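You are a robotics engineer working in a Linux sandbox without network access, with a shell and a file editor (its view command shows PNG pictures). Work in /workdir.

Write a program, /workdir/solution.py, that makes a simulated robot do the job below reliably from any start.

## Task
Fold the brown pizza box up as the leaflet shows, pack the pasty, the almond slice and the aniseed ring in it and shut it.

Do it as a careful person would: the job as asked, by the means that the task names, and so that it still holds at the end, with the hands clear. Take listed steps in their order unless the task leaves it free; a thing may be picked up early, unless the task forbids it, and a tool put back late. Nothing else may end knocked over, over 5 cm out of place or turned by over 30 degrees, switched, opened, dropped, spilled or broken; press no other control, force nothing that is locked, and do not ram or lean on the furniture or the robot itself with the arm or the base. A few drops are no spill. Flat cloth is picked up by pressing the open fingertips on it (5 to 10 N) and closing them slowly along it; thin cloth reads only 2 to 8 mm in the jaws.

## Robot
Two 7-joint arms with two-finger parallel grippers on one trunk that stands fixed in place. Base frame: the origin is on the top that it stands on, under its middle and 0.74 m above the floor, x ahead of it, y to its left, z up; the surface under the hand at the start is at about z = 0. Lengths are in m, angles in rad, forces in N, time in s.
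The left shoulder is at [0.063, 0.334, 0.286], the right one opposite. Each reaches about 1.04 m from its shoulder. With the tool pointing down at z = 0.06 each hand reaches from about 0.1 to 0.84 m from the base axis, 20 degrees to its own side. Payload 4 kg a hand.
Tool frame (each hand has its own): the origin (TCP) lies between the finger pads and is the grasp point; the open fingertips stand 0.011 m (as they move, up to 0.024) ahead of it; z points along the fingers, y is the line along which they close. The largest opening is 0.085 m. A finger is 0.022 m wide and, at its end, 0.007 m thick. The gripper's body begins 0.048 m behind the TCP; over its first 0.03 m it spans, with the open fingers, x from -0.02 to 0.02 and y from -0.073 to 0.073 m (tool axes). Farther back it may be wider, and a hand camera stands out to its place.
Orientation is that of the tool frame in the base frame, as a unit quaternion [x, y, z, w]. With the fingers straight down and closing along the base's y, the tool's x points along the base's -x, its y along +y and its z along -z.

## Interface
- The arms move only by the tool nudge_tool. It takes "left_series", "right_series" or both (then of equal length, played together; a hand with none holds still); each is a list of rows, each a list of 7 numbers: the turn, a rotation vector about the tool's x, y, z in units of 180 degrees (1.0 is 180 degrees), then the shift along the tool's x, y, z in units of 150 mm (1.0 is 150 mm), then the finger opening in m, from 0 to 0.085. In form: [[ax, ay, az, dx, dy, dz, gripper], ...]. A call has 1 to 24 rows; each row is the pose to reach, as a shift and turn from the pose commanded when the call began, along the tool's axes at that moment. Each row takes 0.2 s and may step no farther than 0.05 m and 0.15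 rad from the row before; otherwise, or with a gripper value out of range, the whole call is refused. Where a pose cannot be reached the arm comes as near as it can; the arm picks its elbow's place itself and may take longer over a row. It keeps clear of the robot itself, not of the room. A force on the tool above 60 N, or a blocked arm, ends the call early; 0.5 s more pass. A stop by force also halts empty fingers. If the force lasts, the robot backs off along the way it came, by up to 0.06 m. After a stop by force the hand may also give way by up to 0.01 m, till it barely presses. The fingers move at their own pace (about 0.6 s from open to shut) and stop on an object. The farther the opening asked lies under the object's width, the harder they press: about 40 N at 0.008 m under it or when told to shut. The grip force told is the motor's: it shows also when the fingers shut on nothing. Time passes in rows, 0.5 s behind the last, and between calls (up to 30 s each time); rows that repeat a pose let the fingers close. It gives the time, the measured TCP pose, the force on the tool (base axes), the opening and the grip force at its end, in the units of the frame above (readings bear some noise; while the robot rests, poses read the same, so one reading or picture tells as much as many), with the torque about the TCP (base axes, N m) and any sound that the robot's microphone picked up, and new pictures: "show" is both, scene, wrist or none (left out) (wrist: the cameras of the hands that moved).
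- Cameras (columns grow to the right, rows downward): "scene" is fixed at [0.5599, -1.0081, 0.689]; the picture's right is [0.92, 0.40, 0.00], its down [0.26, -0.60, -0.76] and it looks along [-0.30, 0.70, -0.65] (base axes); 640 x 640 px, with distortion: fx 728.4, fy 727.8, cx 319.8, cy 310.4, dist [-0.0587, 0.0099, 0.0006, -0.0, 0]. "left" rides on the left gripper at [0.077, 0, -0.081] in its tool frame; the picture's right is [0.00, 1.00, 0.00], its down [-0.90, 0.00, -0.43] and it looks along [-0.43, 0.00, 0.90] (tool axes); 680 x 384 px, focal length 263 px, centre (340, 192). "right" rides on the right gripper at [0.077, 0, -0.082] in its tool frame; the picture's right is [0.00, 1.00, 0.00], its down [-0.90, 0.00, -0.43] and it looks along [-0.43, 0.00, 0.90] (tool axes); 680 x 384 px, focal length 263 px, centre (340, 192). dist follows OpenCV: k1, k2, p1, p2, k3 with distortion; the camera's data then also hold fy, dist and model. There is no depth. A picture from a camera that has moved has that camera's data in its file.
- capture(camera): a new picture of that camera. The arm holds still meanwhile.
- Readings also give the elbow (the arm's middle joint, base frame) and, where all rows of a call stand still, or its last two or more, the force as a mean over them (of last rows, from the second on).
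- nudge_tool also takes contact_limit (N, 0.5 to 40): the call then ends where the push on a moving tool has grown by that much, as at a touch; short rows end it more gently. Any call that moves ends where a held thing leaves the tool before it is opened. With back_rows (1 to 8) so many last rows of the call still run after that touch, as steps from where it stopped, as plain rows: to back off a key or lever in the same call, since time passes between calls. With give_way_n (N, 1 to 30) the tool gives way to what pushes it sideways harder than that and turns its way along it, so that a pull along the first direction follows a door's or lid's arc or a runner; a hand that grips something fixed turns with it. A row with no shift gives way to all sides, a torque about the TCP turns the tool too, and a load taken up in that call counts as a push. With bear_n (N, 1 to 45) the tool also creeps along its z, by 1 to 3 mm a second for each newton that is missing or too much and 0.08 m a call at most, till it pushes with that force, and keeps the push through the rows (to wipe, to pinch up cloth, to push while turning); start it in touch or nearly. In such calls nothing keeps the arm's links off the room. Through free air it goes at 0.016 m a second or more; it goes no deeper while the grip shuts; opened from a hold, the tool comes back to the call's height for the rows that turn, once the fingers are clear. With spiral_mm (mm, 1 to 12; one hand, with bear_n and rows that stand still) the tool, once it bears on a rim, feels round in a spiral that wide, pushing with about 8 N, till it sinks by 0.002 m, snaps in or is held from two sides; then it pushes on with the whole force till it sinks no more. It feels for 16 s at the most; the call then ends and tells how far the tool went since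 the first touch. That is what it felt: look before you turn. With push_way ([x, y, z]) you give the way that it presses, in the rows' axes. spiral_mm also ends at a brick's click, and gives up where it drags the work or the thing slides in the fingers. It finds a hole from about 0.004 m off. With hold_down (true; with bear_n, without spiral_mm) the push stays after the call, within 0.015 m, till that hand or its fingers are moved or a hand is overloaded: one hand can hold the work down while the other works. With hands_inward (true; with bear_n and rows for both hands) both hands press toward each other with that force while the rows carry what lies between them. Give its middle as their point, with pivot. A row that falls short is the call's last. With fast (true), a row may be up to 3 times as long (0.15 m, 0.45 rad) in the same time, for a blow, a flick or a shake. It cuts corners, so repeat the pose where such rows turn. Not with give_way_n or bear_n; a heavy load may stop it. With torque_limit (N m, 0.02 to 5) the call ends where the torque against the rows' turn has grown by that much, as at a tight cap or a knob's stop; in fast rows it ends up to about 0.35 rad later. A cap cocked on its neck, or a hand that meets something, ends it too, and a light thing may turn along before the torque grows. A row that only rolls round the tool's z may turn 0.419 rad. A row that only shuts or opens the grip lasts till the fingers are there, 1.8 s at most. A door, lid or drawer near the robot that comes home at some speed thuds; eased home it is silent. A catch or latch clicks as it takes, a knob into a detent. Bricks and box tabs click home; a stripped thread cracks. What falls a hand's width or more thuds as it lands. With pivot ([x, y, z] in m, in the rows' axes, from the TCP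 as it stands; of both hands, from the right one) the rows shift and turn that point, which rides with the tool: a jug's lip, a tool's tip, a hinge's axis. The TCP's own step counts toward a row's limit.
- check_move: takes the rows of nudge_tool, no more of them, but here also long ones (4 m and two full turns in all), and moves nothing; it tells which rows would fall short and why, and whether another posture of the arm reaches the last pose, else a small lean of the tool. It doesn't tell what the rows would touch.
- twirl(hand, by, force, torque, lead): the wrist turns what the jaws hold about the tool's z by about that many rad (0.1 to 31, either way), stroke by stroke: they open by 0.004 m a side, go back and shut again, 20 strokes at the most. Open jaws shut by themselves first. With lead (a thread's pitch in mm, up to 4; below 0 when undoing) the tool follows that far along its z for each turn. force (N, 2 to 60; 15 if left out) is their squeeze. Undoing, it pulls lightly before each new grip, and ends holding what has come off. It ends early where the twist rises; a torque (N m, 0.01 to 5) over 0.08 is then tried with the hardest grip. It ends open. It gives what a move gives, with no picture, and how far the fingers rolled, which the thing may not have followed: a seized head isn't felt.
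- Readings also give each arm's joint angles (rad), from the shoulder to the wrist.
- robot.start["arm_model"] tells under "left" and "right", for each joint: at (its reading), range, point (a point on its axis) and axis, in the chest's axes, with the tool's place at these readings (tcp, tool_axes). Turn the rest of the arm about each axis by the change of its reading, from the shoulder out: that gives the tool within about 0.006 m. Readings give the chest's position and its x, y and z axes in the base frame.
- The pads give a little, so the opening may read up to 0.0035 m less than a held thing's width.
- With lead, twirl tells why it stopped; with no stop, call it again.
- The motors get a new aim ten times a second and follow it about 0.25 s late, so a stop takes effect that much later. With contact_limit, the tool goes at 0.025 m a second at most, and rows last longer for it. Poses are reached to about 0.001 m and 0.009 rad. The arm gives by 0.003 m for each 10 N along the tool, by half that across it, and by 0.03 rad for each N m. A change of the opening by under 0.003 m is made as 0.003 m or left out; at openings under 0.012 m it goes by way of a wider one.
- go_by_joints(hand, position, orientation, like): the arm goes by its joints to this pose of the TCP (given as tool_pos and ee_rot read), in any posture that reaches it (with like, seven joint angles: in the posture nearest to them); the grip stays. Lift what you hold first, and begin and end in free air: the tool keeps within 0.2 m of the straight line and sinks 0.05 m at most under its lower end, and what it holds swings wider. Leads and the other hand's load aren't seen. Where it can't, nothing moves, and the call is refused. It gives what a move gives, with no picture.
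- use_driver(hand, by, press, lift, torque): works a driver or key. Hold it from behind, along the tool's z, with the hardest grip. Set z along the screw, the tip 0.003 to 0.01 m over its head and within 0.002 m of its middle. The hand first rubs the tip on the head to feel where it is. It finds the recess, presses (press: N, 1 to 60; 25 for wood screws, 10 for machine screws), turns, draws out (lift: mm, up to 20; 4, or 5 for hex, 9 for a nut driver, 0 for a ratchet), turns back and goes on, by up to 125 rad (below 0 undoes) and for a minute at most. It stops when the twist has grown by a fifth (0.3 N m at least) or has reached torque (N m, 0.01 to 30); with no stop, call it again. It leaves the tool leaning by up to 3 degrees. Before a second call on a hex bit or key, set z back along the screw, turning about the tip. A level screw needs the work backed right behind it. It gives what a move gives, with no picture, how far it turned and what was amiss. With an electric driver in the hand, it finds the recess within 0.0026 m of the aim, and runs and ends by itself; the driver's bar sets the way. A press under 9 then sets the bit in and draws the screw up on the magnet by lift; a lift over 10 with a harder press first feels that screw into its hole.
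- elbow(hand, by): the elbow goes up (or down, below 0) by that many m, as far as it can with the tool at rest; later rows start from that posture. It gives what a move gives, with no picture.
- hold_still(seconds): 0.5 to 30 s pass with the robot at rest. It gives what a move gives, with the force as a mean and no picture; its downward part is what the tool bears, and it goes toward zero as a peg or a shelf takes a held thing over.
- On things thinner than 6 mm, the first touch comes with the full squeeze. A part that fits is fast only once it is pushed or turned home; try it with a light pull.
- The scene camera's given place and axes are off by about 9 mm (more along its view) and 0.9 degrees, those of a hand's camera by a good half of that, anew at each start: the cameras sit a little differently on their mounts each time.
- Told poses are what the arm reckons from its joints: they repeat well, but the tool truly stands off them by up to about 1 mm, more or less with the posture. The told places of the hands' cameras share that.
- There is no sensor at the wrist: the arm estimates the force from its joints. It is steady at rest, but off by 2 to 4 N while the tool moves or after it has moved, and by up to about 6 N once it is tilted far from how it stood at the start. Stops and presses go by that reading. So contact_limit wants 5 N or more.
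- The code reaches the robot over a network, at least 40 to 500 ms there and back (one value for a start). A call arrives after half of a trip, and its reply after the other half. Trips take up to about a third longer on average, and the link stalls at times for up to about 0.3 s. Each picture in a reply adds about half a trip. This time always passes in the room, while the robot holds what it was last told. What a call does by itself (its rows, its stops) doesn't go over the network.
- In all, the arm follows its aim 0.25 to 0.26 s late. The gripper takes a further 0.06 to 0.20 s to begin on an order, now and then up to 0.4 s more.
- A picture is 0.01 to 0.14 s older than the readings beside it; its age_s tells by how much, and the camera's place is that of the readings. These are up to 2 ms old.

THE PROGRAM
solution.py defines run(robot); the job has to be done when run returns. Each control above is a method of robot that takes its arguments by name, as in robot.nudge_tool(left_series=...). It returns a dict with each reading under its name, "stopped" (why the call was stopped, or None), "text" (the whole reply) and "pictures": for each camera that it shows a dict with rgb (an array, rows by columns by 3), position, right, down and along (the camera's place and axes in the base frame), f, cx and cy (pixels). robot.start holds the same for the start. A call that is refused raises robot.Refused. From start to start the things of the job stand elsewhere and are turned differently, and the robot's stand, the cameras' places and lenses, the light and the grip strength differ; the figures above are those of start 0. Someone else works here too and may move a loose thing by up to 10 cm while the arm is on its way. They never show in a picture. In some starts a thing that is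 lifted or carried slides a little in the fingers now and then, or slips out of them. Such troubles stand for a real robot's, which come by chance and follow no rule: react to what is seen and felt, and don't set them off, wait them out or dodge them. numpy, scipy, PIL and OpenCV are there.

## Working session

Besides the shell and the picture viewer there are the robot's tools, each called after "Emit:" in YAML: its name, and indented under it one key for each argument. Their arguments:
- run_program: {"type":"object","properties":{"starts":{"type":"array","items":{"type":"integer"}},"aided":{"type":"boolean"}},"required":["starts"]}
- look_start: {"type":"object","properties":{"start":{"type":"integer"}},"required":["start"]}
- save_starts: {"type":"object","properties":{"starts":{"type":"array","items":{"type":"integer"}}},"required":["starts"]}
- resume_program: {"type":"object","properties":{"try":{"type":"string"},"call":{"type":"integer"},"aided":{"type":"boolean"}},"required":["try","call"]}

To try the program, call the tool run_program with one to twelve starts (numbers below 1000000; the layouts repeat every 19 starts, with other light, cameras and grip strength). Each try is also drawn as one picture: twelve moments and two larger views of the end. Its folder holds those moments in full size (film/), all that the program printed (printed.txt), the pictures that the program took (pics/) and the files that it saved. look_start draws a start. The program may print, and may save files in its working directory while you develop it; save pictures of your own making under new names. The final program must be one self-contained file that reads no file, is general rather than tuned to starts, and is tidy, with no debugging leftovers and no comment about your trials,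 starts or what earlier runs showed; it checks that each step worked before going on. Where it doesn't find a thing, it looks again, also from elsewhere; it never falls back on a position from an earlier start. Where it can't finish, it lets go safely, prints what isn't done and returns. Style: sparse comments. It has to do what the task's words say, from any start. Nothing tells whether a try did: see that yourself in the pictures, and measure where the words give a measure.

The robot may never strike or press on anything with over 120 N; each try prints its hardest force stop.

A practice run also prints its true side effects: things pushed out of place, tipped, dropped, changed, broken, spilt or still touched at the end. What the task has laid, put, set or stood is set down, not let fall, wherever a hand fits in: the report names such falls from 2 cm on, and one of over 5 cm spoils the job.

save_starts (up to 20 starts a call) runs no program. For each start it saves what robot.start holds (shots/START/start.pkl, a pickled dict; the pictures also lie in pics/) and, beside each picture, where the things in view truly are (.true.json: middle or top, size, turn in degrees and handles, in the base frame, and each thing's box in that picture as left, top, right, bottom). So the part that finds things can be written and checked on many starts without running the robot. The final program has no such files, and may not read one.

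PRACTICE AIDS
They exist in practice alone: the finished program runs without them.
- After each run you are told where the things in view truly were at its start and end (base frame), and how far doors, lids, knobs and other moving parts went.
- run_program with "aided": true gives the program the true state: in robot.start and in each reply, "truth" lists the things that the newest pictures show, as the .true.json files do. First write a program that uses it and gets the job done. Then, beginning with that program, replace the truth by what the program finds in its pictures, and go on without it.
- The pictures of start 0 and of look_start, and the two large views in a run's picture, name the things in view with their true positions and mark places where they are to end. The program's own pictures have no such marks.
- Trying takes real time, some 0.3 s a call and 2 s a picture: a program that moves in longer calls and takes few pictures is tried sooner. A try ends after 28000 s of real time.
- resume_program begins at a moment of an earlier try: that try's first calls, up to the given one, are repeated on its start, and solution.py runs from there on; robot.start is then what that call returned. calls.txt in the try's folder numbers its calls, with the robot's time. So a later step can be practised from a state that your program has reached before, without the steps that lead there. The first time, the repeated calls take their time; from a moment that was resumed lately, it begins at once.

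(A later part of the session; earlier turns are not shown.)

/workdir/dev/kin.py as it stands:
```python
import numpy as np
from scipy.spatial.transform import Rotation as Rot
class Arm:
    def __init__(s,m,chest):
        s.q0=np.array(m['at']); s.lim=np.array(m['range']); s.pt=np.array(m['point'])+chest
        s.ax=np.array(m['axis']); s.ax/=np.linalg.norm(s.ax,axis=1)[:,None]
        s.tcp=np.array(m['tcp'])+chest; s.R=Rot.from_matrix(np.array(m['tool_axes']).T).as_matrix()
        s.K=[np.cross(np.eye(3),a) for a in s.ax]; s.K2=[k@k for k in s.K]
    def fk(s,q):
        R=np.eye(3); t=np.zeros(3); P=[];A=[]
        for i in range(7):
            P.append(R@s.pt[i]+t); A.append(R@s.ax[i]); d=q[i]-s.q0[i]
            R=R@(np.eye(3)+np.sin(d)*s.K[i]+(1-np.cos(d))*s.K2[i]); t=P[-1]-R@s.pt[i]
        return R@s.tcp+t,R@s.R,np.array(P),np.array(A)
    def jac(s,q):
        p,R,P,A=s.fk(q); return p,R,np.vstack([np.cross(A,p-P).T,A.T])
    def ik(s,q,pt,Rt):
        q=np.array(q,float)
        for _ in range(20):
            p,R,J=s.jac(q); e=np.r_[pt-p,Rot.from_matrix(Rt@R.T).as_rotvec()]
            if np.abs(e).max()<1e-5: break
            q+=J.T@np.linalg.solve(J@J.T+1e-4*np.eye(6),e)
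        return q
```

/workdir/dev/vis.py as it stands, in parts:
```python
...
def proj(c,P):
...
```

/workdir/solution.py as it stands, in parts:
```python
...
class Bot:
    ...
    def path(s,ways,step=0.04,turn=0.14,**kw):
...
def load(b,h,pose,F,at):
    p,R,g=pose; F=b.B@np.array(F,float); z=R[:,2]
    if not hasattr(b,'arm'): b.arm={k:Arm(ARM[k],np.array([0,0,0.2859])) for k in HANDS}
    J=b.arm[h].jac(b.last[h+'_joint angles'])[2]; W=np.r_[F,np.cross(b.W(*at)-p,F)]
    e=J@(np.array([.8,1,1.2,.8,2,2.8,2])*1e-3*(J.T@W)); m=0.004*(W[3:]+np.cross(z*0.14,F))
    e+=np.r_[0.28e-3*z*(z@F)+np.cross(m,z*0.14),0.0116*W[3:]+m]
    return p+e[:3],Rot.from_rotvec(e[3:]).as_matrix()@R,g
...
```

View /workdir/pics/a.png

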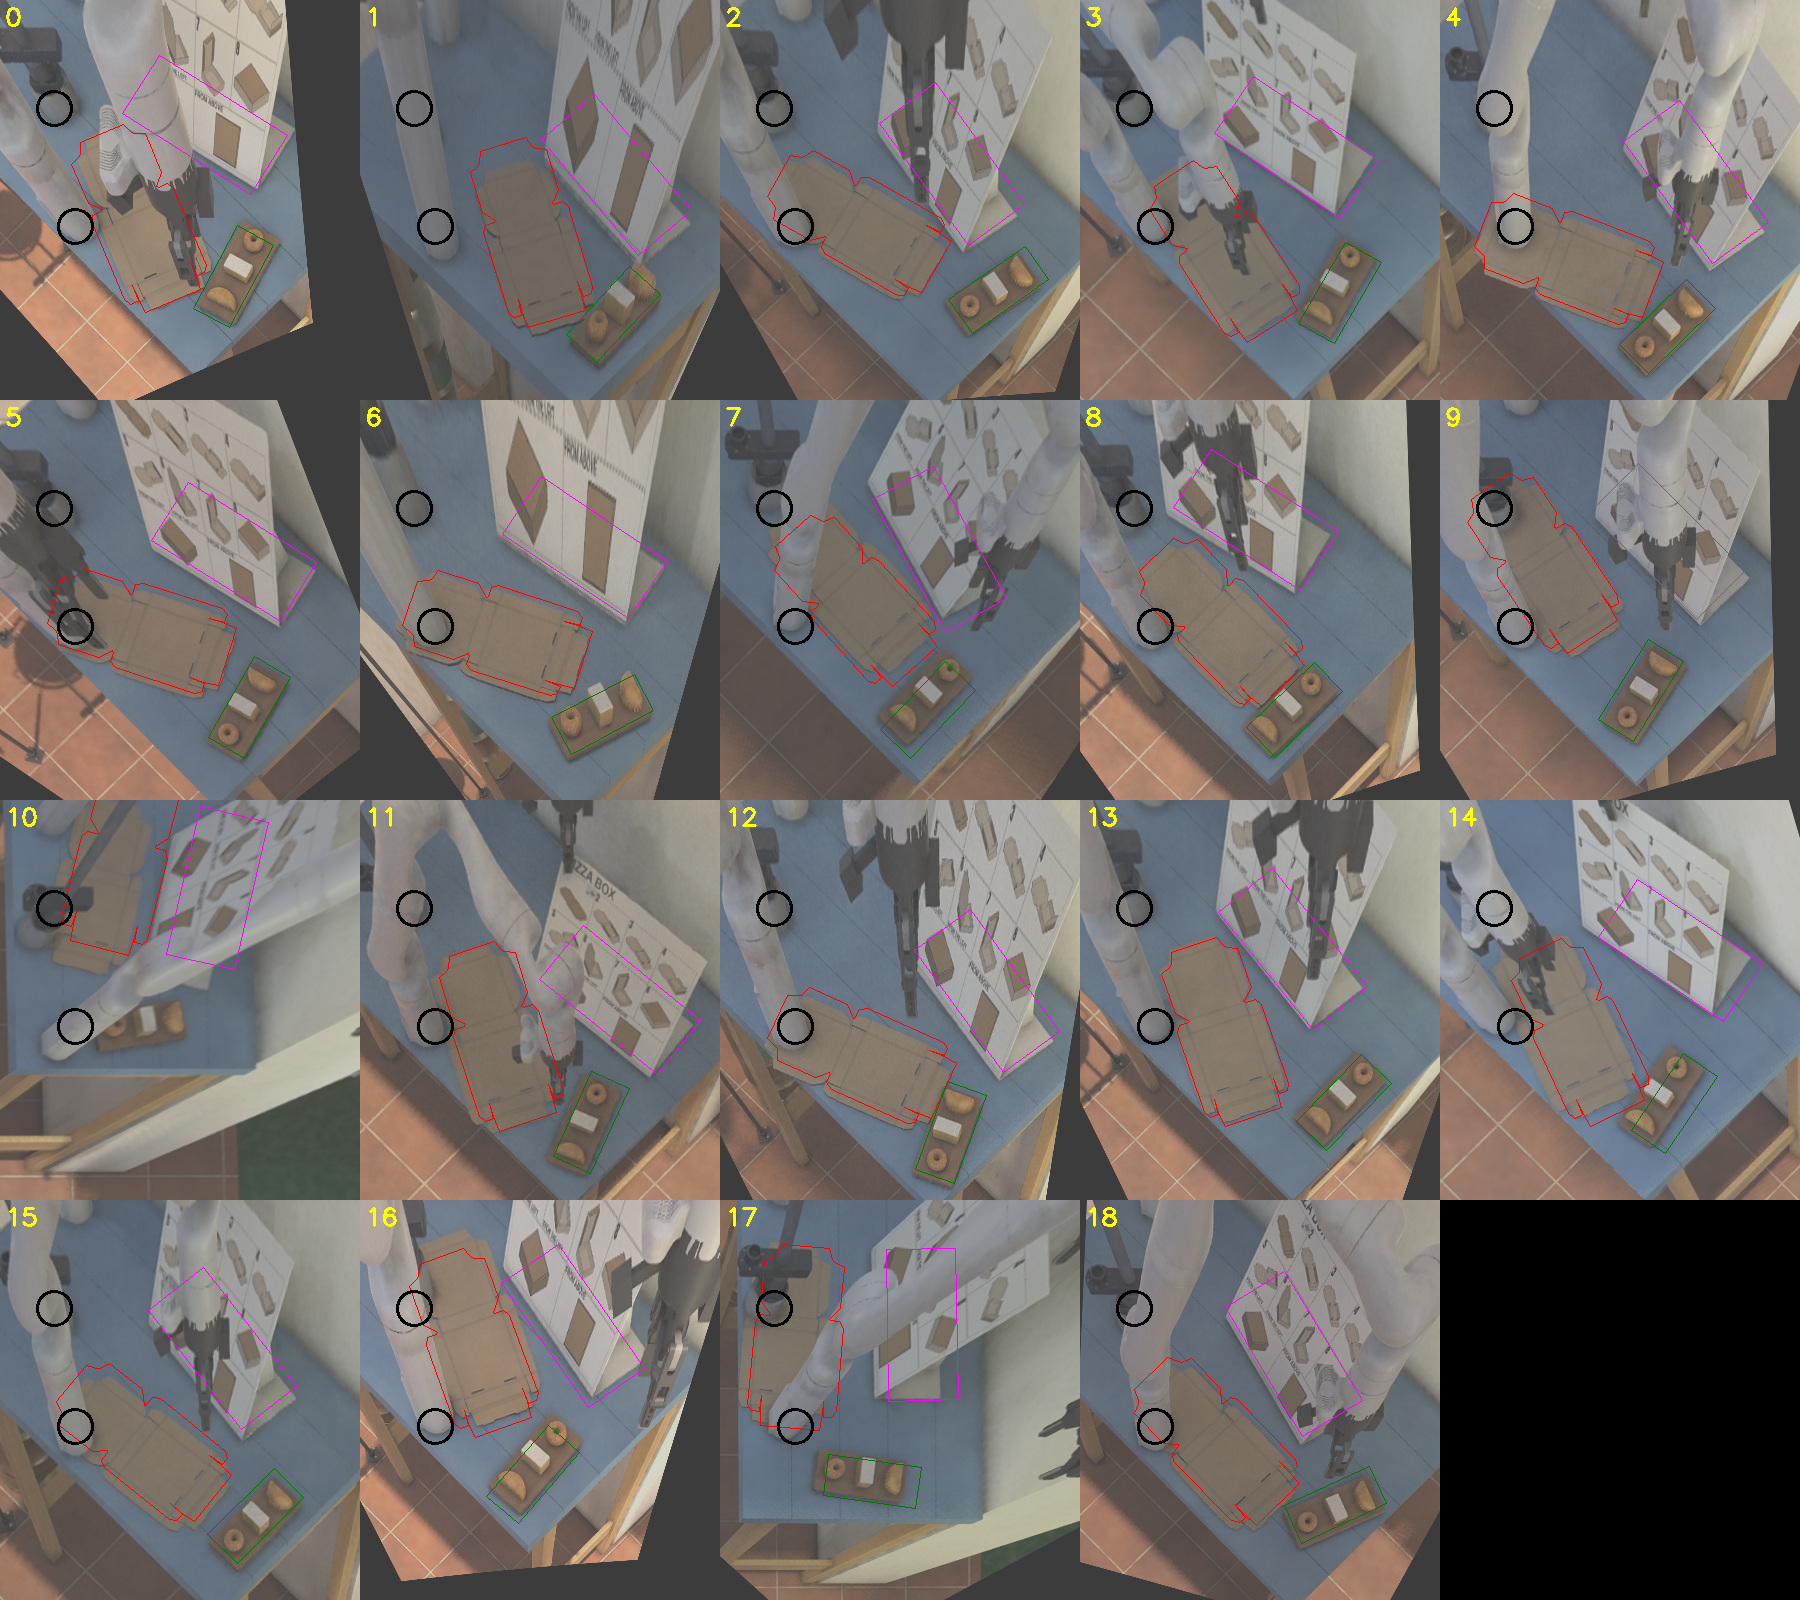

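View /workdir/start0/pics/000_scene.png

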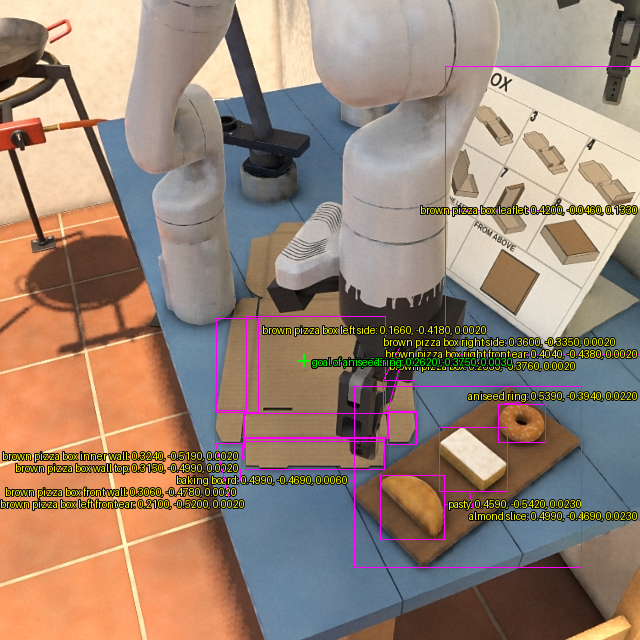

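```bash
cd /workdir
python3 - <<'E'
import sys,pickle,numpy as np
sys.path.insert(0,'dev')
from kin import Arm
np.set_printoptions(precision=4,suppress=True,linewidth=200)
for s in (0,7):
    st=pickle.load(open(f'shots/{s}/start.pkl','rb'))
    if s==0: print(st.keys(), {k:(v if k!='rgb' else 0) for k,v in st['pictures']['left'].items()},st['pictures']['scene'].keys())
    for h in ('left','right'):
        a=Arm(st['arm_model'][h],np.array(st['chest position'])); p,R,P,A=a.fk(np.zeros(7)); print(h,p,R.ravel()); 
        if s==0: print(np.c_[P,A])
for s in range(19):
    st=pickle.load(open(f'shots/{s}/start.pkl','rb'))
    print(s,np.round(st['left_tool_pos'],2),np.round(st['left_joint angles'],1),np.round(st['right_tool_pos'],2),np.round(st['right_joint angles'],1),np.round(st['pictures']['scene']['position'],2))
E
```

```text
dict_keys(['stopped', 'text', 't', 'left_tool_pos', 'left_ee_rot', 'left_ft_force', 'left_moment', 'left_finger_gap', 'left_finger_force', 'left_joint angles', 'left_elbow', 'right_tool_pos', 'right_ee_rot', 'right_ft_force', 'right_moment', 'right_finger_gap', 'right_finger_force', 'right_joint angles', 'right_elbow', 'chest position', 'chest axes', 'pictures', 'arm_model']) {'position': array([ 0.4656, -0.0455,  0.3917]), 'right': array([ 0.0007,  1.    , -0.0001]), 'down': array([ 0.9021, -0.0005,  0.4314]), 'along': array([ 0.4314, -0.0003, -0.9021]), 'f': 262.6, 'cx': 340.0, 'cy': 192.0, 'age_s': 0.091, 'rgb': 0} dict_keys(['position', 'right', 'down', 'along', 'f', 'cx', 'cy', 'fy', 'dist', 'model', 'age_s', 'rgb'])
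left [0.0602 0.3285 1.3305] [-1.     -0.0001  0.0001  0.0001 -1.     -0.      0.0001 -0.      1.    ]
[[ 0.0601  0.3299  0.1576  0.      0.     -1.    ]
 [ 0.0601  0.3353  0.2859  0.0001  1.      0.    ]
 [ 0.0601  0.3417  0.4964  0.0001  0.      1.    ]
 [ 0.0601  0.3353  0.7067  0.0001  1.      0.    ]
 [ 0.0602  0.3289  0.9151  0.0001 -0.      1.    ]
 [ 0.0601  0.3287  1.021   0.0002  1.      0.    ]
 [ 0.0601  0.3285  1.1885  0.0001 -0.      1.    ]]
right [ 0.0602 -0.3287  1.3305] [-1.     -0.0001  0.0001  0.0001 -1.     -0.      0.0001 -0.      1.    ]
[[ 0.0601 -0.3301  0.1576  0.      0.      1.    ]
 [ 0.0601 -0.3355  0.2859 -0.      1.      0.    ]
 [ 0.0601 -0.3419  0.4963 -0.      0.     -1.    ]
 [ 0.0601 -0.3355  0.7067 -0.0001  1.     -0.    ]
 [ 0.0602 -0.3291  0.9151 -0.0001  0.0001 -1.    ]
 [ 0.0601 -0.3289  1.021   0.0001  1.      0.0001]
 [ 0.0602 -0.3287  1.1885 -0.0001  0.     -1.    ]]
left [0.06   0.3285 1.3304] [-1. -0.  0.  0. -1.  0.  0.  0.  1.]
right [ 0.0602 -0.3288  1.3305] [-1.     -0.0001  0.0001  0.0001 -1.      0.      0.0001  0.      1.    ]
0 [ 0.54 -0.05  0.31] [ 0.6  0.8 -0.1  0.7  0.   1.7  2.5] [ 0.44 -0.61  0.23] [-0.4  0.4  0.3  1.5 -0.1  1.2 -2.4] [ 0.56 -1.01  0.69]
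1 [ 0.38 -0.01  0.24] [ 0.9  0.4  0.1  1.5 -0.   1.2  2.3] [ 0.46 -0.59  0.24] [-0.3  0.5  0.4  1.5 -0.2  1.2 -2.4] [ 0.33 -1.58  0.39]
2 [ 0.38 -0.01  0.28] [ 0.9  0.4  0.1  1.4 -0.   1.3  2.3] [ 0.44 -0.59  0.31] [-0.3  0.4  0.4  1.4 -0.1  1.4 -2.4] [ 0.46 -1.1   0.64]
3 [ 0.45 -0.09  0.29] [ 0.8  0.7  0.   1.  -0.   1.5  2.3] [ 0.41 -0.63  0.28] [-0.6  0.4  0.2  1.5 -0.1  1.3 -2.4] [ 0.73 -1.46  1.3 ]
4 [ 0.37 -0.04  0.24] [ 0.7  0.5 -0.2  1.5  0.1  1.2  2.2] [ 0.45 -0.61  0.24] [-0.4  0.5  0.3  1.5 -0.2  1.2 -2.4] [ 0.17 -1.66  1.2 ]
5 [ 0.54 -0.08  0.29] [ 0.7  0.9  0.1  0.6 -0.1  1.7  2.5] [ 0.44 -0.62  0.33] [-0.4  0.4  0.4  1.3 -0.1  1.5 -2.4] [ 0.99 -1.21  0.89]
6 [ 0.38 -0.02  0.34] [ 0.8  0.4 -0.1  1.3  0.   1.5  2.3] [ 0.52 -0.59  0.23] [-0.2  0.6  0.6  1.3 -0.3  1.3 -2.4] [ 0.5  -1.24  0.33]
7 [ 0.45 -0.08  0.33] [ 0.8  0.6  0.1  0.9 -0.   1.6  2.4] [ 0.41 -0.58  0.29] [-0.3  0.3  0.4  1.5 -0.1  1.3 -2.4] [-0.1  -1.49  1.26]
8 [ 0.37 -0.05  0.33] [ 0.9  0.4  0.1  1.2 -0.   1.5  2.3] [ 0.41 -0.48  0.3 ] [ 0.2  0.2  0.8  1.7 -0.2  1.3 -2.6] [ 0.59 -1.33  0.91]
9 [ 0.54 -0.01  0.29] [ 0.5  0.7 -0.3  0.9  0.2  1.6  2.4] [ 0.47 -0.52  0.3 ] [ 0.   0.4  0.7  1.4 -0.2  1.4 -2.5] [ 0.5  -1.19  1.04]
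10 [ 0.54 -0.02  0.3 ] [ 0.5  0.7 -0.2  0.8  0.1  1.6  2.4] [ 0.47 -0.56  0.31] [-0.1  0.4  0.7  1.4 -0.3  1.4 -2.4] [-1.19 -1.3   1.4 ]
11 [ 0.45 -0.09  0.27] [ 0.8  0.7  0.   1.  -0.   1.4  2.3] [ 0.43 -0.62  0.26] [-0.5  0.4  0.3  1.5 -0.1  1.3 -2.4] [ 0.45 -1.35  1.54]
12 [ 0.54 -0.03  0.28] [ 0.5  0.8 -0.3  0.8  0.2  1.6  2.4] [ 0.42 -0.62  0.27] [-0.5  0.4  0.3  1.5 -0.1  1.3 -2.4] [ 0.47 -1.5   0.79]
13 [ 0.37 -0.03  0.33] [ 1.   0.4  0.2  1.3 -0.1  1.5  2.4] [ 0.46 -0.48  0.29] [ 0.2  0.4  0.8  1.6 -0.3  1.3 -2.5] [ 0.39 -1.04  0.7 ]
14 [ 0.46 -0.01  0.25] [ 0.7  0.6  0.1  1.3 -0.   1.3  2.5] [ 0.36 -0.52  0.34] [-0.2  0.1  0.4  1.6 -0.   1.4 -2.5] [ 0.88 -1.35  1.39]
15 [ 0.38 -0.01  0.27] [ 0.9  0.4  0.1  1.5 -0.   1.3  2.3] [ 0.45 -0.64  0.32] [-0.4  0.5  0.4  1.3 -0.2  1.5 -2.3] [ 0.52 -2.07  1.43]
16 [ 0.37 -0.06  0.24] [ 0.8  0.5 -0.2  1.4  0.1  1.2  2.2] [ 0.52 -0.57  0.24] [-0.1  0.6  0.6  1.3 -0.3  1.3 -2.4] [ 0.33 -1.11  0.64]
17 [ 0.53 -0.1   0.24] [ 0.7  0.9 -0.2  0.7  0.1  1.6  2.4] [ 0.49 -0.58  0.25] [-0.2  0.5  0.5  1.4 -0.2  1.3 -2.4] [-0.47 -1.02  0.93]
18 [ 0.45 -0.08  0.34] [ 0.8  0.7  0.   0.8 -0.   1.7  2.3] [ 0.44 -0.57  0.3 ] [-0.2  0.4  0.5  1.5 -0.2  1.4 -2.4] [ 0.15 -1.1   1.12]
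```

```bash
cd /workdir; mkdir -p src; cat > src/10_base.py <<'E'
"""Folds the pizza box, packs the three pastries into it and shuts it.

Lengths are in mm, angles in degrees (joints in rad), forces in N; poses are 4 x 4 matrices.
The box's frame lies on the table under the middle of its floor, with y toward the lid.
"""
import itertools
import re
from collections import namedtuple

import cv2
import numpy as np
from scipy import ndimage, optimize, sparse
from scipy.spatial.transform import Rotation

X, Y, Z = np.eye(3)


class Failed(Exception):
    """A step could not be carried out."""


# ---------------------------------------------------------------- geometry

def cos(angle):
    return np.cos(np.radians(angle))


def sin(angle):
    return np.sin(np.radians(angle))


def ray(angle):
    return np.array([cos(angle), sin(angle)])


def norm(vectors):
    return np.linalg.norm(vectors, axis=-1)


def wrap(angle, half=180):
    return (angle + half) % (2 * half) - half


def turn(axis, angle):
    cross = np.cross(np.eye(3), axis)
    angle = np.asarray(angle)[..., None, None]
    return np.eye(3) + sin(angle) * cross + (1 - cos(angle)) * (cross @ cross)


def pose_of(position, axes):
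    pose = np.zeros(np.broadcast_shapes(np.shape(position)[:-1], axes.shape[:-2]) + (4, 4))
    pose[..., :3, :3], pose[..., :3, 3], pose[..., 3, 3] = axes, position, 1
    return pose


def on_table(place):
    """The pose of a place (x, y, yaw)."""
    place = np.asarray(place, float)
    return pose_of(place * [1, 1, 0], turn(Z, place[..., 2]))


def carried(pose, points):
    return points @ np.swapaxes(pose[..., :3, :3], -1, -2) + pose[..., None, :3, 3]


def shifted(pose, by):
    return pose_of(pose[..., :3, 3] + by, pose[..., :3, :3])


def down(camera_side, tilt=0, toward=0):
    """Tool axes with the fingers down, the wrist tilted toward a heading."""
    upright = turn(Z, camera_side) @ np.diag([1.0, -1.0, -1.0])
    return turn([-sin(toward), cos(toward), 0], tilt) @ upright


def tip_length(gap):
    """How far the fingertips stand ahead of the TCP."""
    return np.sqrt(57.5 ** 2 - (gap / 2 - 5.5) ** 2) - 33


E
cat > src/20_arm.py <<'E'
# ---------------------------------------------------------------- arms

UPPER_ARM, FOREARM, HAND = 420.8, 314.3, 309.5
JOINT_SIGNS = {'left': (-1, 1, 1, 1, 1, 1, 1), 'right': (1, 1, -1, 1, -1, 1, -1)}


class Arm:
    """One arm's kinematics and what it was last told."""

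    def __init__(self, name, start):
        points = (np.array(start['arm_model'][name]['point']) + start['chest position']) * 1000
        self.name = name
        self.shoulder = np.array([*points[0, :2], points[1, 2]])
        self.signs = np.array(JOINT_SIGNS[name])
        self.read(start)
        self.aim, self.gap = self.pose, min(self.opening, 85)

    def read(self, reply):
        axes = Rotation.from_quat(reply[self.name + '_ee_rot']).as_matrix()
        self.pose = pose_of(np.array(reply[self.name + '_tool_pos']) * 1000, axes)
        self.joints = self.signs * reply[self.name + '_joint angles']
        self.force = np.array(reply[self.name + '_ft_force'])
        self.opening = reply[self.name + '_finger_gap'] * 1000
        self.squeeze = reply[self.name + '_finger_force']

    def links(self, joints):
        """Elbow, wrist, tool pose and joint axes."""
        frames, frame = [], np.eye(3)
        for i in range(7):
            frame = frame @ turn((Z, Y)[i % 2], np.degrees(joints[..., i]))
            frames.append(frame)
        elbow = self.shoulder + UPPER_ARM * frames[1][..., 2]
        wrist = elbow + FOREARM * frames[3][..., 2]
        tool = pose_of(wrist + HAND * frame[..., 2], frame * [-1, -1, 1])
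        return elbow, wrist, tool, [f[..., 2 - i % 2] for i, f in enumerate(frames)]

    def posture(self, pose):
        """Elbow-up joints for a pose, and roughly how many mm it lies inside their ranges."""
        wrist = pose[..., :3, 3] - HAND * pose[..., :3, 2] - self.shoulder
        span = norm(wrist)
        heading = np.arctan2(wrist[..., 1], wrist[..., 0])
        bend = np.arccos(np.clip((span ** 2 - UPPER_ARM ** 2 - FOREARM ** 2)
                                 / (2 * UPPER_ARM * FOREARM), -1, 1))
        lift = (np.arctan2(norm(wrist[..., :2]), wrist[..., 2])
                - np.arctan2(FOREARM * np.sin(bend), UPPER_ARM + FOREARM * np.cos(bend)))
        forearm = turn(Z, np.degrees(heading)) @ turn(Y, np.degrees(lift + bend))
        rest = np.swapaxes(forearm, -1, -2) @ (pose[..., :3, :3] * [-1, -1, 1])
        swing = wrap(np.arctan2(rest[..., 1, 2], rest[..., 0, 2]), np.pi / 2)
        nod = np.arctan2(rest[..., 0, 2] * np.cos(swing) + rest[..., 1, 2] * np.sin(swing),
                         rest[..., 2, 2])
        roll = wrap(np.arctan2(rest[..., 1, 0] - rest[..., 0, 1],
                               rest[..., 0, 0] + rest[..., 1, 1]) - swing, np.pi)
        spare = np.min([span - 250, 728 - span, 200 * (1.92 - abs(nod)),
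                        100 * (2.85 - abs(roll)), 200 * (2.85 - abs(heading))], axis=0)
        return np.stack([heading, lift, 0 * lift, bend, swing, nod, roll], -1), spare


E
cat > dev/s1.py <<'E'
np.set_printoptions(precision=3,suppress=True,linewidth=200)
def run(robot):
    A={h:Arm(h,robot.start) for h in ('left','right')}
    def joints(h,p,R):
        a=A[h]; T=pose_of(np.array(p,float),R); q,sp=a.posture(T)
        try: r=robot.go_by_joints(hand=h,position=(T[:3,3]/1000).tolist(),orientation=Rotation.from_matrix(R).as_quat().tolist(),like=(q*a.signs).tolist())
        except robot.Refused as e: print('refused',h,p,e); return
        a.read(r); print(h,r['t'],r['stopped'],'dq',a.joints-q,'dp',a.pose[:3,3]-p,'fk',a.links(a.joints)[2][:3,3]-a.pose[:3,3])
        robot.capture(camera=h)
    up=lambda h:[[0,0,0,0,0,-(400-A[h].pose[2,3])/150*k/4,0.085] for k in (1,2,3,4)]
    robot.nudge_tool(right_series=up('right'))
    joints('left',(330,50,380),down(180))
    joints('right',(340,-400,330),down(-45))
    joints('right',(340,-400,330),down(-135))
    joints('right',(340,-400,330),down(110))
    joints('right',(340,-400,180),down(-70))
    joints('right',(360,-540,350),down(-60))
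    joints('left',(270,-200,330),down(60))
    joints('left',(270,-200,330),down(-60))
    joints('left',(270,-200,330),down(150))
    robot.capture(camera='scene')
E
cat src/10_base.py src/20_arm.py dev/s1.py > solution.py
```

```text
(no output)
```

Emit:
run_program:
  starts: [17,4]
  aided: true

```text
start 17: the program ran to its end; ended at 75 s after 20 calls; force stops 0; side effects: none; picture: runs/036_start17/film.png
truly, at the start (base frame, m): brown pizza box middle [0.06, -0.16, 0.002], turned -5.0 degrees; pasty middle [0.356, -0.493, 0.023], turned 82.0 degrees; brown pizza box inside top [0.06, -0.158, 0.003], turned -5.0 degrees; almond slice middle [0.273, -0.482, 0.023], turned 82.0 degrees; aniseed ring middle [0.189, -0.471, 0.022], turned 82.0 degrees; brown pizza box leaflet middle [0.412, -0.047, 0.133], turned -89.0 degrees; baking board middle [0.273, -0.482, 0.006], turned 82.0 degrees; brown pizza box right back ear middle [0.174, -0.059, 0.002], turned to 0.0 degrees (shut 90.0, open 0.0)
truly, at the end (base frame, m): brown pizza box middle [0.06, -0.16, 0.002], turned -5.0 degrees; pasty middle [0.356, -0.493, 0.023], turned 82.0 degrees; brown pizza box inside top [0.06, -0.158, 0.003], turned -5.0 degrees; almond slice middle [0.273, -0.482, 0.023], turned 82.0 degrees; aniseed ring middle [0.189, -0.471, 0.022], turned 82.0 degrees; brown pizza box leaflet middle [0.412, -0.047, 0.133], turned -89.0 degrees; brown pizza box right side middle [0.165, -0.169, 0.002], turned to 0.0 degrees (shut 90.0, open 0.0); brown pizza box right front ear middle [0.156, -0.28, 0.002], turned to 0.0 degrees (shut 90.0, open 0.0); baking board middle [0.273, -0.482, 0.006], turned 82.0 degrees; brown pizza box right back ear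 middle [0.174, -0.059, 0.002], turned to 0.0 degrees (shut 90.0, open 0.0); brown pizza box front wall middle [0.051, -0.27, 0.002], turned to -0.0 degrees (shut 90.0, open 0.0); brown pizza box wall top middle [0.049, -0.292, 0.002], turned to 0.0 degrees (shut 90.0, open 0.0); brown pizza box inner wall middle [0.047, -0.314, 0.002], turned to 0.0 degrees (shut 90.0, open 0.0); brown pizza box back wall middle [0.069, -0.049, 0.002], turned to -0.0 degrees (shut 90.0, open 0.0); brown pizza box right lid wing middle [0.175, 0.05, 0.002], turned to 0.0 degrees (shut 90.0, open 0.0)
truly, parts that move: brown pizza box right back ear turns from 90 (shut) to 0 (open) degrees: 0 at the start, 0 to 0 on the way, 0 at the end; brown pizza box right lid wing turns from 90 (shut) to 0 (open) degrees: 0 at the start, 0 to 0 on the way, 0 at the end; brown pizza box right front ear turns from 90 (shut) to 0 (open) degrees: 0 at the start, 0 to 0 on the way, 0 at the end; brown pizza box right side turns from 90 (shut) to 0 (open) degrees: 0 at the start, 0 to 0 on the way, 0 at the end; brown pizza box inner wall turns from 90 (shut) to 0 (open) degrees: 0 at the start, 0 to 0 on the way, 0 at the end; brown pizza box wall top turns from 90 (shut) to 0 (open) degrees: 0 at the start, 0 to 0 on the way, 0 at the end; brown pizza box front wall turns from 90 (shut) to 0 (open) degrees: -0 at the start, -0 to -0 on the way, -0 at the end; brown pizza box back wall turns from 90 (shut) to 0 (open) degrees: -0 at the start, -0 to -0 on the way, -0 at the end
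left 4.3 None dq [ 0.057 -0.001 -0.066 -0.001  0.012 -0.    -0.01 ] dp [0.1 0.5 0.6] fk [1.138 0.463 0.066]
right 11.1 None dq [ 0.119 -0.005 -0.117  0.005 -0.005 -0.001 -0.001] dp [-0.4  0.  -0.1] fk [-1.368 -0.75  -0.01 ]
right 16.9 None dq [ 0.065 -0.003 -0.066  0.005 -0.002 -0.001 -0.001] dp [-0.2  0.3 -0.2] fk [-1.462 -0.928 -0.413]
right 30.4 None dq [ 0.207 -0.007 -0.202  0.008 -0.009 -0.001  0.008] dp [ 0.   0.1 -0.5] fk [-3.032 -1.065 -0.172]
right 40.6 None dq [ 0.053  0.001 -0.065 -0.     0.012  0.003 -0.017] dp [-0.2  0.   0. ] fk [-0.887 -1.264 -0.058]
right 43.6 None dq [ 0.028 -0.004 -0.038  0.003  0.007 -0.003 -0.01 ] dp [-0.1 -0.1  0.1] fk [-0.689 -0.802  0.556]
left 57.9 None dq [-0.005 -0.002  0.021  0.004 -0.014 -0.001  0.014] dp [0.2 0.2 0. ] fk [0.879 1.147 0.182]
left 65.2 None dq [ 0.021  0.003 -0.049 -0.003  0.031  0.002 -0.015] dp [-0.2  0.  -0.5] fk [ 0.847 -0.303  0.169]
left 73.9 None dq [ 0.025  0.001 -0.052 -0.001  0.031 -0.001 -0.016] dp [ 0.3 -0.2 -0.2] fk [1.356 0.019 0.405]

start 4: the program ran to its end; ended at 70 s after 20 calls; force stops 0; side effects: none; picture: runs/036_start4/film.png
truly, at the start (base frame, m): brown pizza box middle [0.279, -0.443, 0.002], turned 69.0 degrees; pasty middle [0.542, -0.549, 0.023], turned 134.0 degrees; brown pizza box inside top [0.278, -0.442, 0.003], turned 69.0 degrees; almond slice middle [0.482, -0.607, 0.023], turned 134.0 degrees; aniseed ring middle [0.421, -0.666, 0.022], turned 134.0 degrees; baking board middle [0.482, -0.607, 0.006], turned 134.0 degrees; brown pizza box left front ear middle [0.346, -0.581, 0.002], turned to 0.0 degrees (shut 90.0, open 0.0); brown pizza box inner wall middle [0.424, -0.498, 0.002], turned to 0.0 degrees (shut 90.0, open 0.0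); brown pizza box wall top middle [0.404, -0.49, 0.002], turned to 0.0 degrees (shut 90.0, open 0.0); brown pizza box front wall middle [0.383, -0.482, 0.002], turned to -0.0 degrees (shut 90.0, open 0.0); brown pizza box leaflet middle [0.562, -0.206, 0.133], turned -54.0 degrees; brown pizza box left side middle [0.242, -0.542, 0.002], turned to 0.0 degrees (shut 90.0, open 0.0); brown pizza box right front ear middle [0.421, -0.384, 0.002], turned to 0.0 degrees (shut 90.0, open 0.0); brown pizza box right side middle [0.317, -0.344, 0.002], turned to 0.0 degrees (shut 90.0, open 0.0); brown pizza box right back ear middle [0.214, -0.305, 0.002], turned to 0.0 degrees (shut 90.0, open 0.0); brown pizza box left back ear middle [0.139, -0.502, 0.002], turned to 0.0 degrees (shut 90.0, open 0.0)
truly, at the end (base frame, m): brown pizza box middle [0.279, -0.443, 0.002], turned 69.0 degrees; pasty middle [0.542, -0.549, 0.023], turned 134.0 degrees; brown pizza box inside top [0.278, -0.442, 0.003], turned 69.0 degrees; almond slice middle [0.482, -0.607, 0.023], turned 134.0 degrees; aniseed ring middle [0.421, -0.666, 0.022], turned 134.0 degrees; brown pizza box right back ear middle [0.214, -0.305, 0.002], turned to 0.0 degrees (shut 90.0, open 0.0); brown pizza box left front ear middle [0.346, -0.581, 0.002], turned to 0.0 degrees (shut 90.0, open 0.0); brown pizza box front wall middle [0.383, -0.482, 0.002], turned to -0.0 degrees (shut 90.0, open 0.0); brown pizza box wall top middle [0.404, -0.49, 0.002], turned to 0.0 degrees (shut 90.0, open 0.0); brown pizza box inner wall middle [0.424, -0.498, 0.002], turned to 0.0 degrees (shut 90.0, open 0.0); brown pizza box right side middle [0.317, -0.344, 0.002], turned to 0.0 degrees (shut 90.0, open 0.0); brown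 pizza box left side middle [0.242, -0.542, 0.002], turned to 0.0 degrees (shut 90.0, open 0.0); baking board middle [0.482, -0.607, 0.006], turned 134.0 degrees; brown pizza box right lid wing middle [0.109, -0.275, 0.002], turned to 0.0 degrees (shut 90.0, open 0.0); brown pizza box leaflet middle [0.562, -0.206, 0.133], turned -54.0 degrees; brown pizza box right front ear middle [0.421, -0.384, 0.002], turned to 0.0 degrees (shut 90.0, open 0.0)
truly, parts that move: brown pizza box left front ear turns from 90 (shut) to 0 (open) degrees: 0 at the start, 0 to 0 on the way, 0 at the end; brown pizza box inner wall turns from 90 (shut) to 0 (open) degrees: 0 at the start, 0 to 0 on the way, 0 at the end; brown pizza box wall top turns from 90 (shut) to 0 (open) degrees: 0 at the start, 0 to 0 on the way, 0 at the end; brown pizza box front wall turns from 90 (shut) to 0 (open) degrees: -0 at the start, -0 to -0 on the way, -0 at the end; brown pizza box left side turns from 90 (shut) to 0 (open) degrees: 0 at the start, 0 to 0 on the way, 0 at the end; brown pizza box right front ear turns from 90 (shut) to 0 (open) degrees: 0 at the start, 0 to 0 on the way, 0 at the end; brown pizza box right side turns from 90 (shut) to 0 (open) degrees: 0 at the start, 0 to 0 on the way, 0 at the end; brown pizza box right back ear turns from 90 (shut) to 0 (open) degrees: 0 at the start, 0 to 0 on the way, 0 at the end
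left 3.1 None dq [ 0.035 -0.001 -0.042  0.001  0.01  -0.002 -0.006] dp [0.1 0.1 0. ] fk [ 1.126  0.766 -0.033]
right 9.4 None dq [-0.017  0.     0.009 -0.001  0.002 -0.001 -0.012] dp [0.4 0.1 0.1] fk [ 0.081 -2.075  0.297]
right 14.8 None dq [-0.055  0.     0.051  0.001 -0.    -0.003 -0.009] dp [ 0.4  0.2 -0.4] fk [ 0.108 -1.539  0.167]
right 28.0 None dq [ 0.1   -0.005 -0.101  0.006 -0.002 -0.003  0.004] dp [ 0.   0.4 -0.3] fk [-1.522 -1.233 -0.089]
right 37.9 None dq [ 0.004  0.001 -0.01  -0.001  0.002  0.001 -0.01 ] dp [0.2 0.  0. ] fk [-0.708 -1.415 -0.132]
right 40.5 None dq [ 0.042 -0.004 -0.054  0.002  0.007 -0.003 -0.011] dp [ 0.1 -0.6  0.1] fk [-1.213 -0.851  0.585]
left 54.6 None dq [-0.015 -0.002  0.033  0.001 -0.017  0.     0.009] dp [-0.1  0.2 -0.1] fk [0.39  0.438 0.958]
left 61.5 None dq [ 0.008  0.001 -0.021 -0.002  0.017  0.    -0.004] dp [ 0.3  0.  -0.3] fk [ 0.973 -0.053  0.344]
left 69.9 None dq [ 0.022  0.001 -0.042  0.     0.021 -0.001 -0.015] dp [ 0.4 -0.3  0.1] fk [ 1.04   0.598 -0.587]
```

```bash
cd /workdir; ls runs/036_start17/pics | head -20; python3 - <<'E'
import cv2,glob,numpy as np
out=[]
for s in (17,4):
    fs=[f for f in sorted(glob.glob(f'runs/036_start{s}/pics/*.png')) if '000_' not in f and 'scene' not in f]
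    out+=[cv2.resize(cv2.imread(fs[i]),(510,288),interpolation=cv2.INTER_AREA) for i in (1,2,3,6,7,8)]
cv2.imwrite('pics/a.png',np.vstack([np.hstack(out[i:i+3]) for i in range(0,12,3)]))
E
```

```text
000_left.json
000_left.png
000_right.json
000_right.png
000_scene.json
000_scene.png
003_left.json
003_left.png
006_right.json
006_right.png
009_right.json
009_right.png
012_right.json
012_right.png
015_right.json
015_right.png
017_right.json
017_right.png
020_left.json
020_left.png
```

View /workdir/pics/a.png

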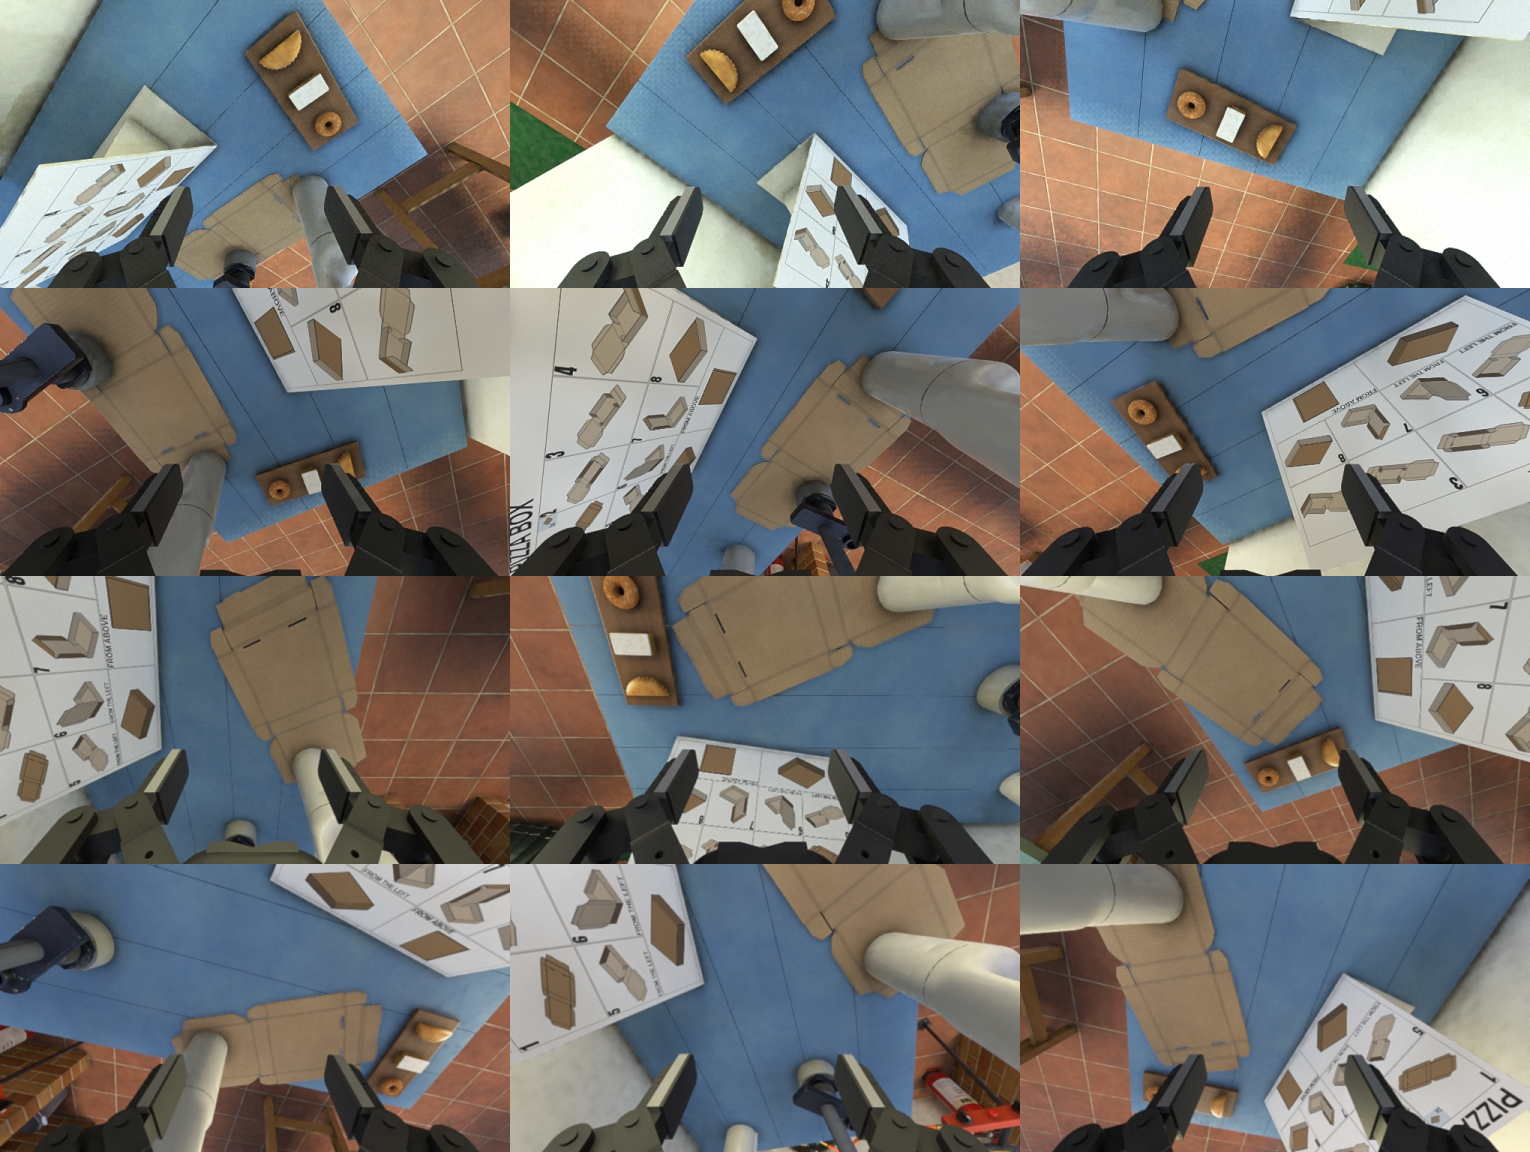

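```bash
cd /workdir; python3 - <<'E'
import cv2,glob,numpy as np,sys
sys.path.insert(0,'dev'); import vis
out=[]
for f in ('shots/4/pics/000_scene.png','shots/15/pics/000_scene.png','shots/10/pics/000_scene.png','shots/5/pics/000_scene.png'):
    c,im=vis.load(f); d=np.array(c['position'])[:2]; d/=np.linalg.norm(d); e=np.array([-d[1],d[0],0]); print(e)
    S,Zz=np.meshgrid(np.arange(-0.25,0.25,0.0015),np.arange(0.9,-0.05,-0.0015))
    uv=vis.proj(c,S[...,None]*e+Zz[...,None]*[0,0,1]).astype(np.float32)
    o=cv2.remap(im,uv[...,0],uv[...,1],cv2.INTER_CUBIC)
    for z in np.arange(0,0.9,0.1): cv2.circle(o,(167,int((0.9-z)/0.0015)),2,(0,0,255),-1)
    out.append(o)
cv2.imwrite('pics/a.png',np.hstack(out))
E
```

```text
[0.99463642 0.10343307 0.        ]
[0.96977156 0.2440146  0.        ]
[ 0.73698011 -0.67591443  0.        ]
[0.77666528 0.62991352 0.        ]
```

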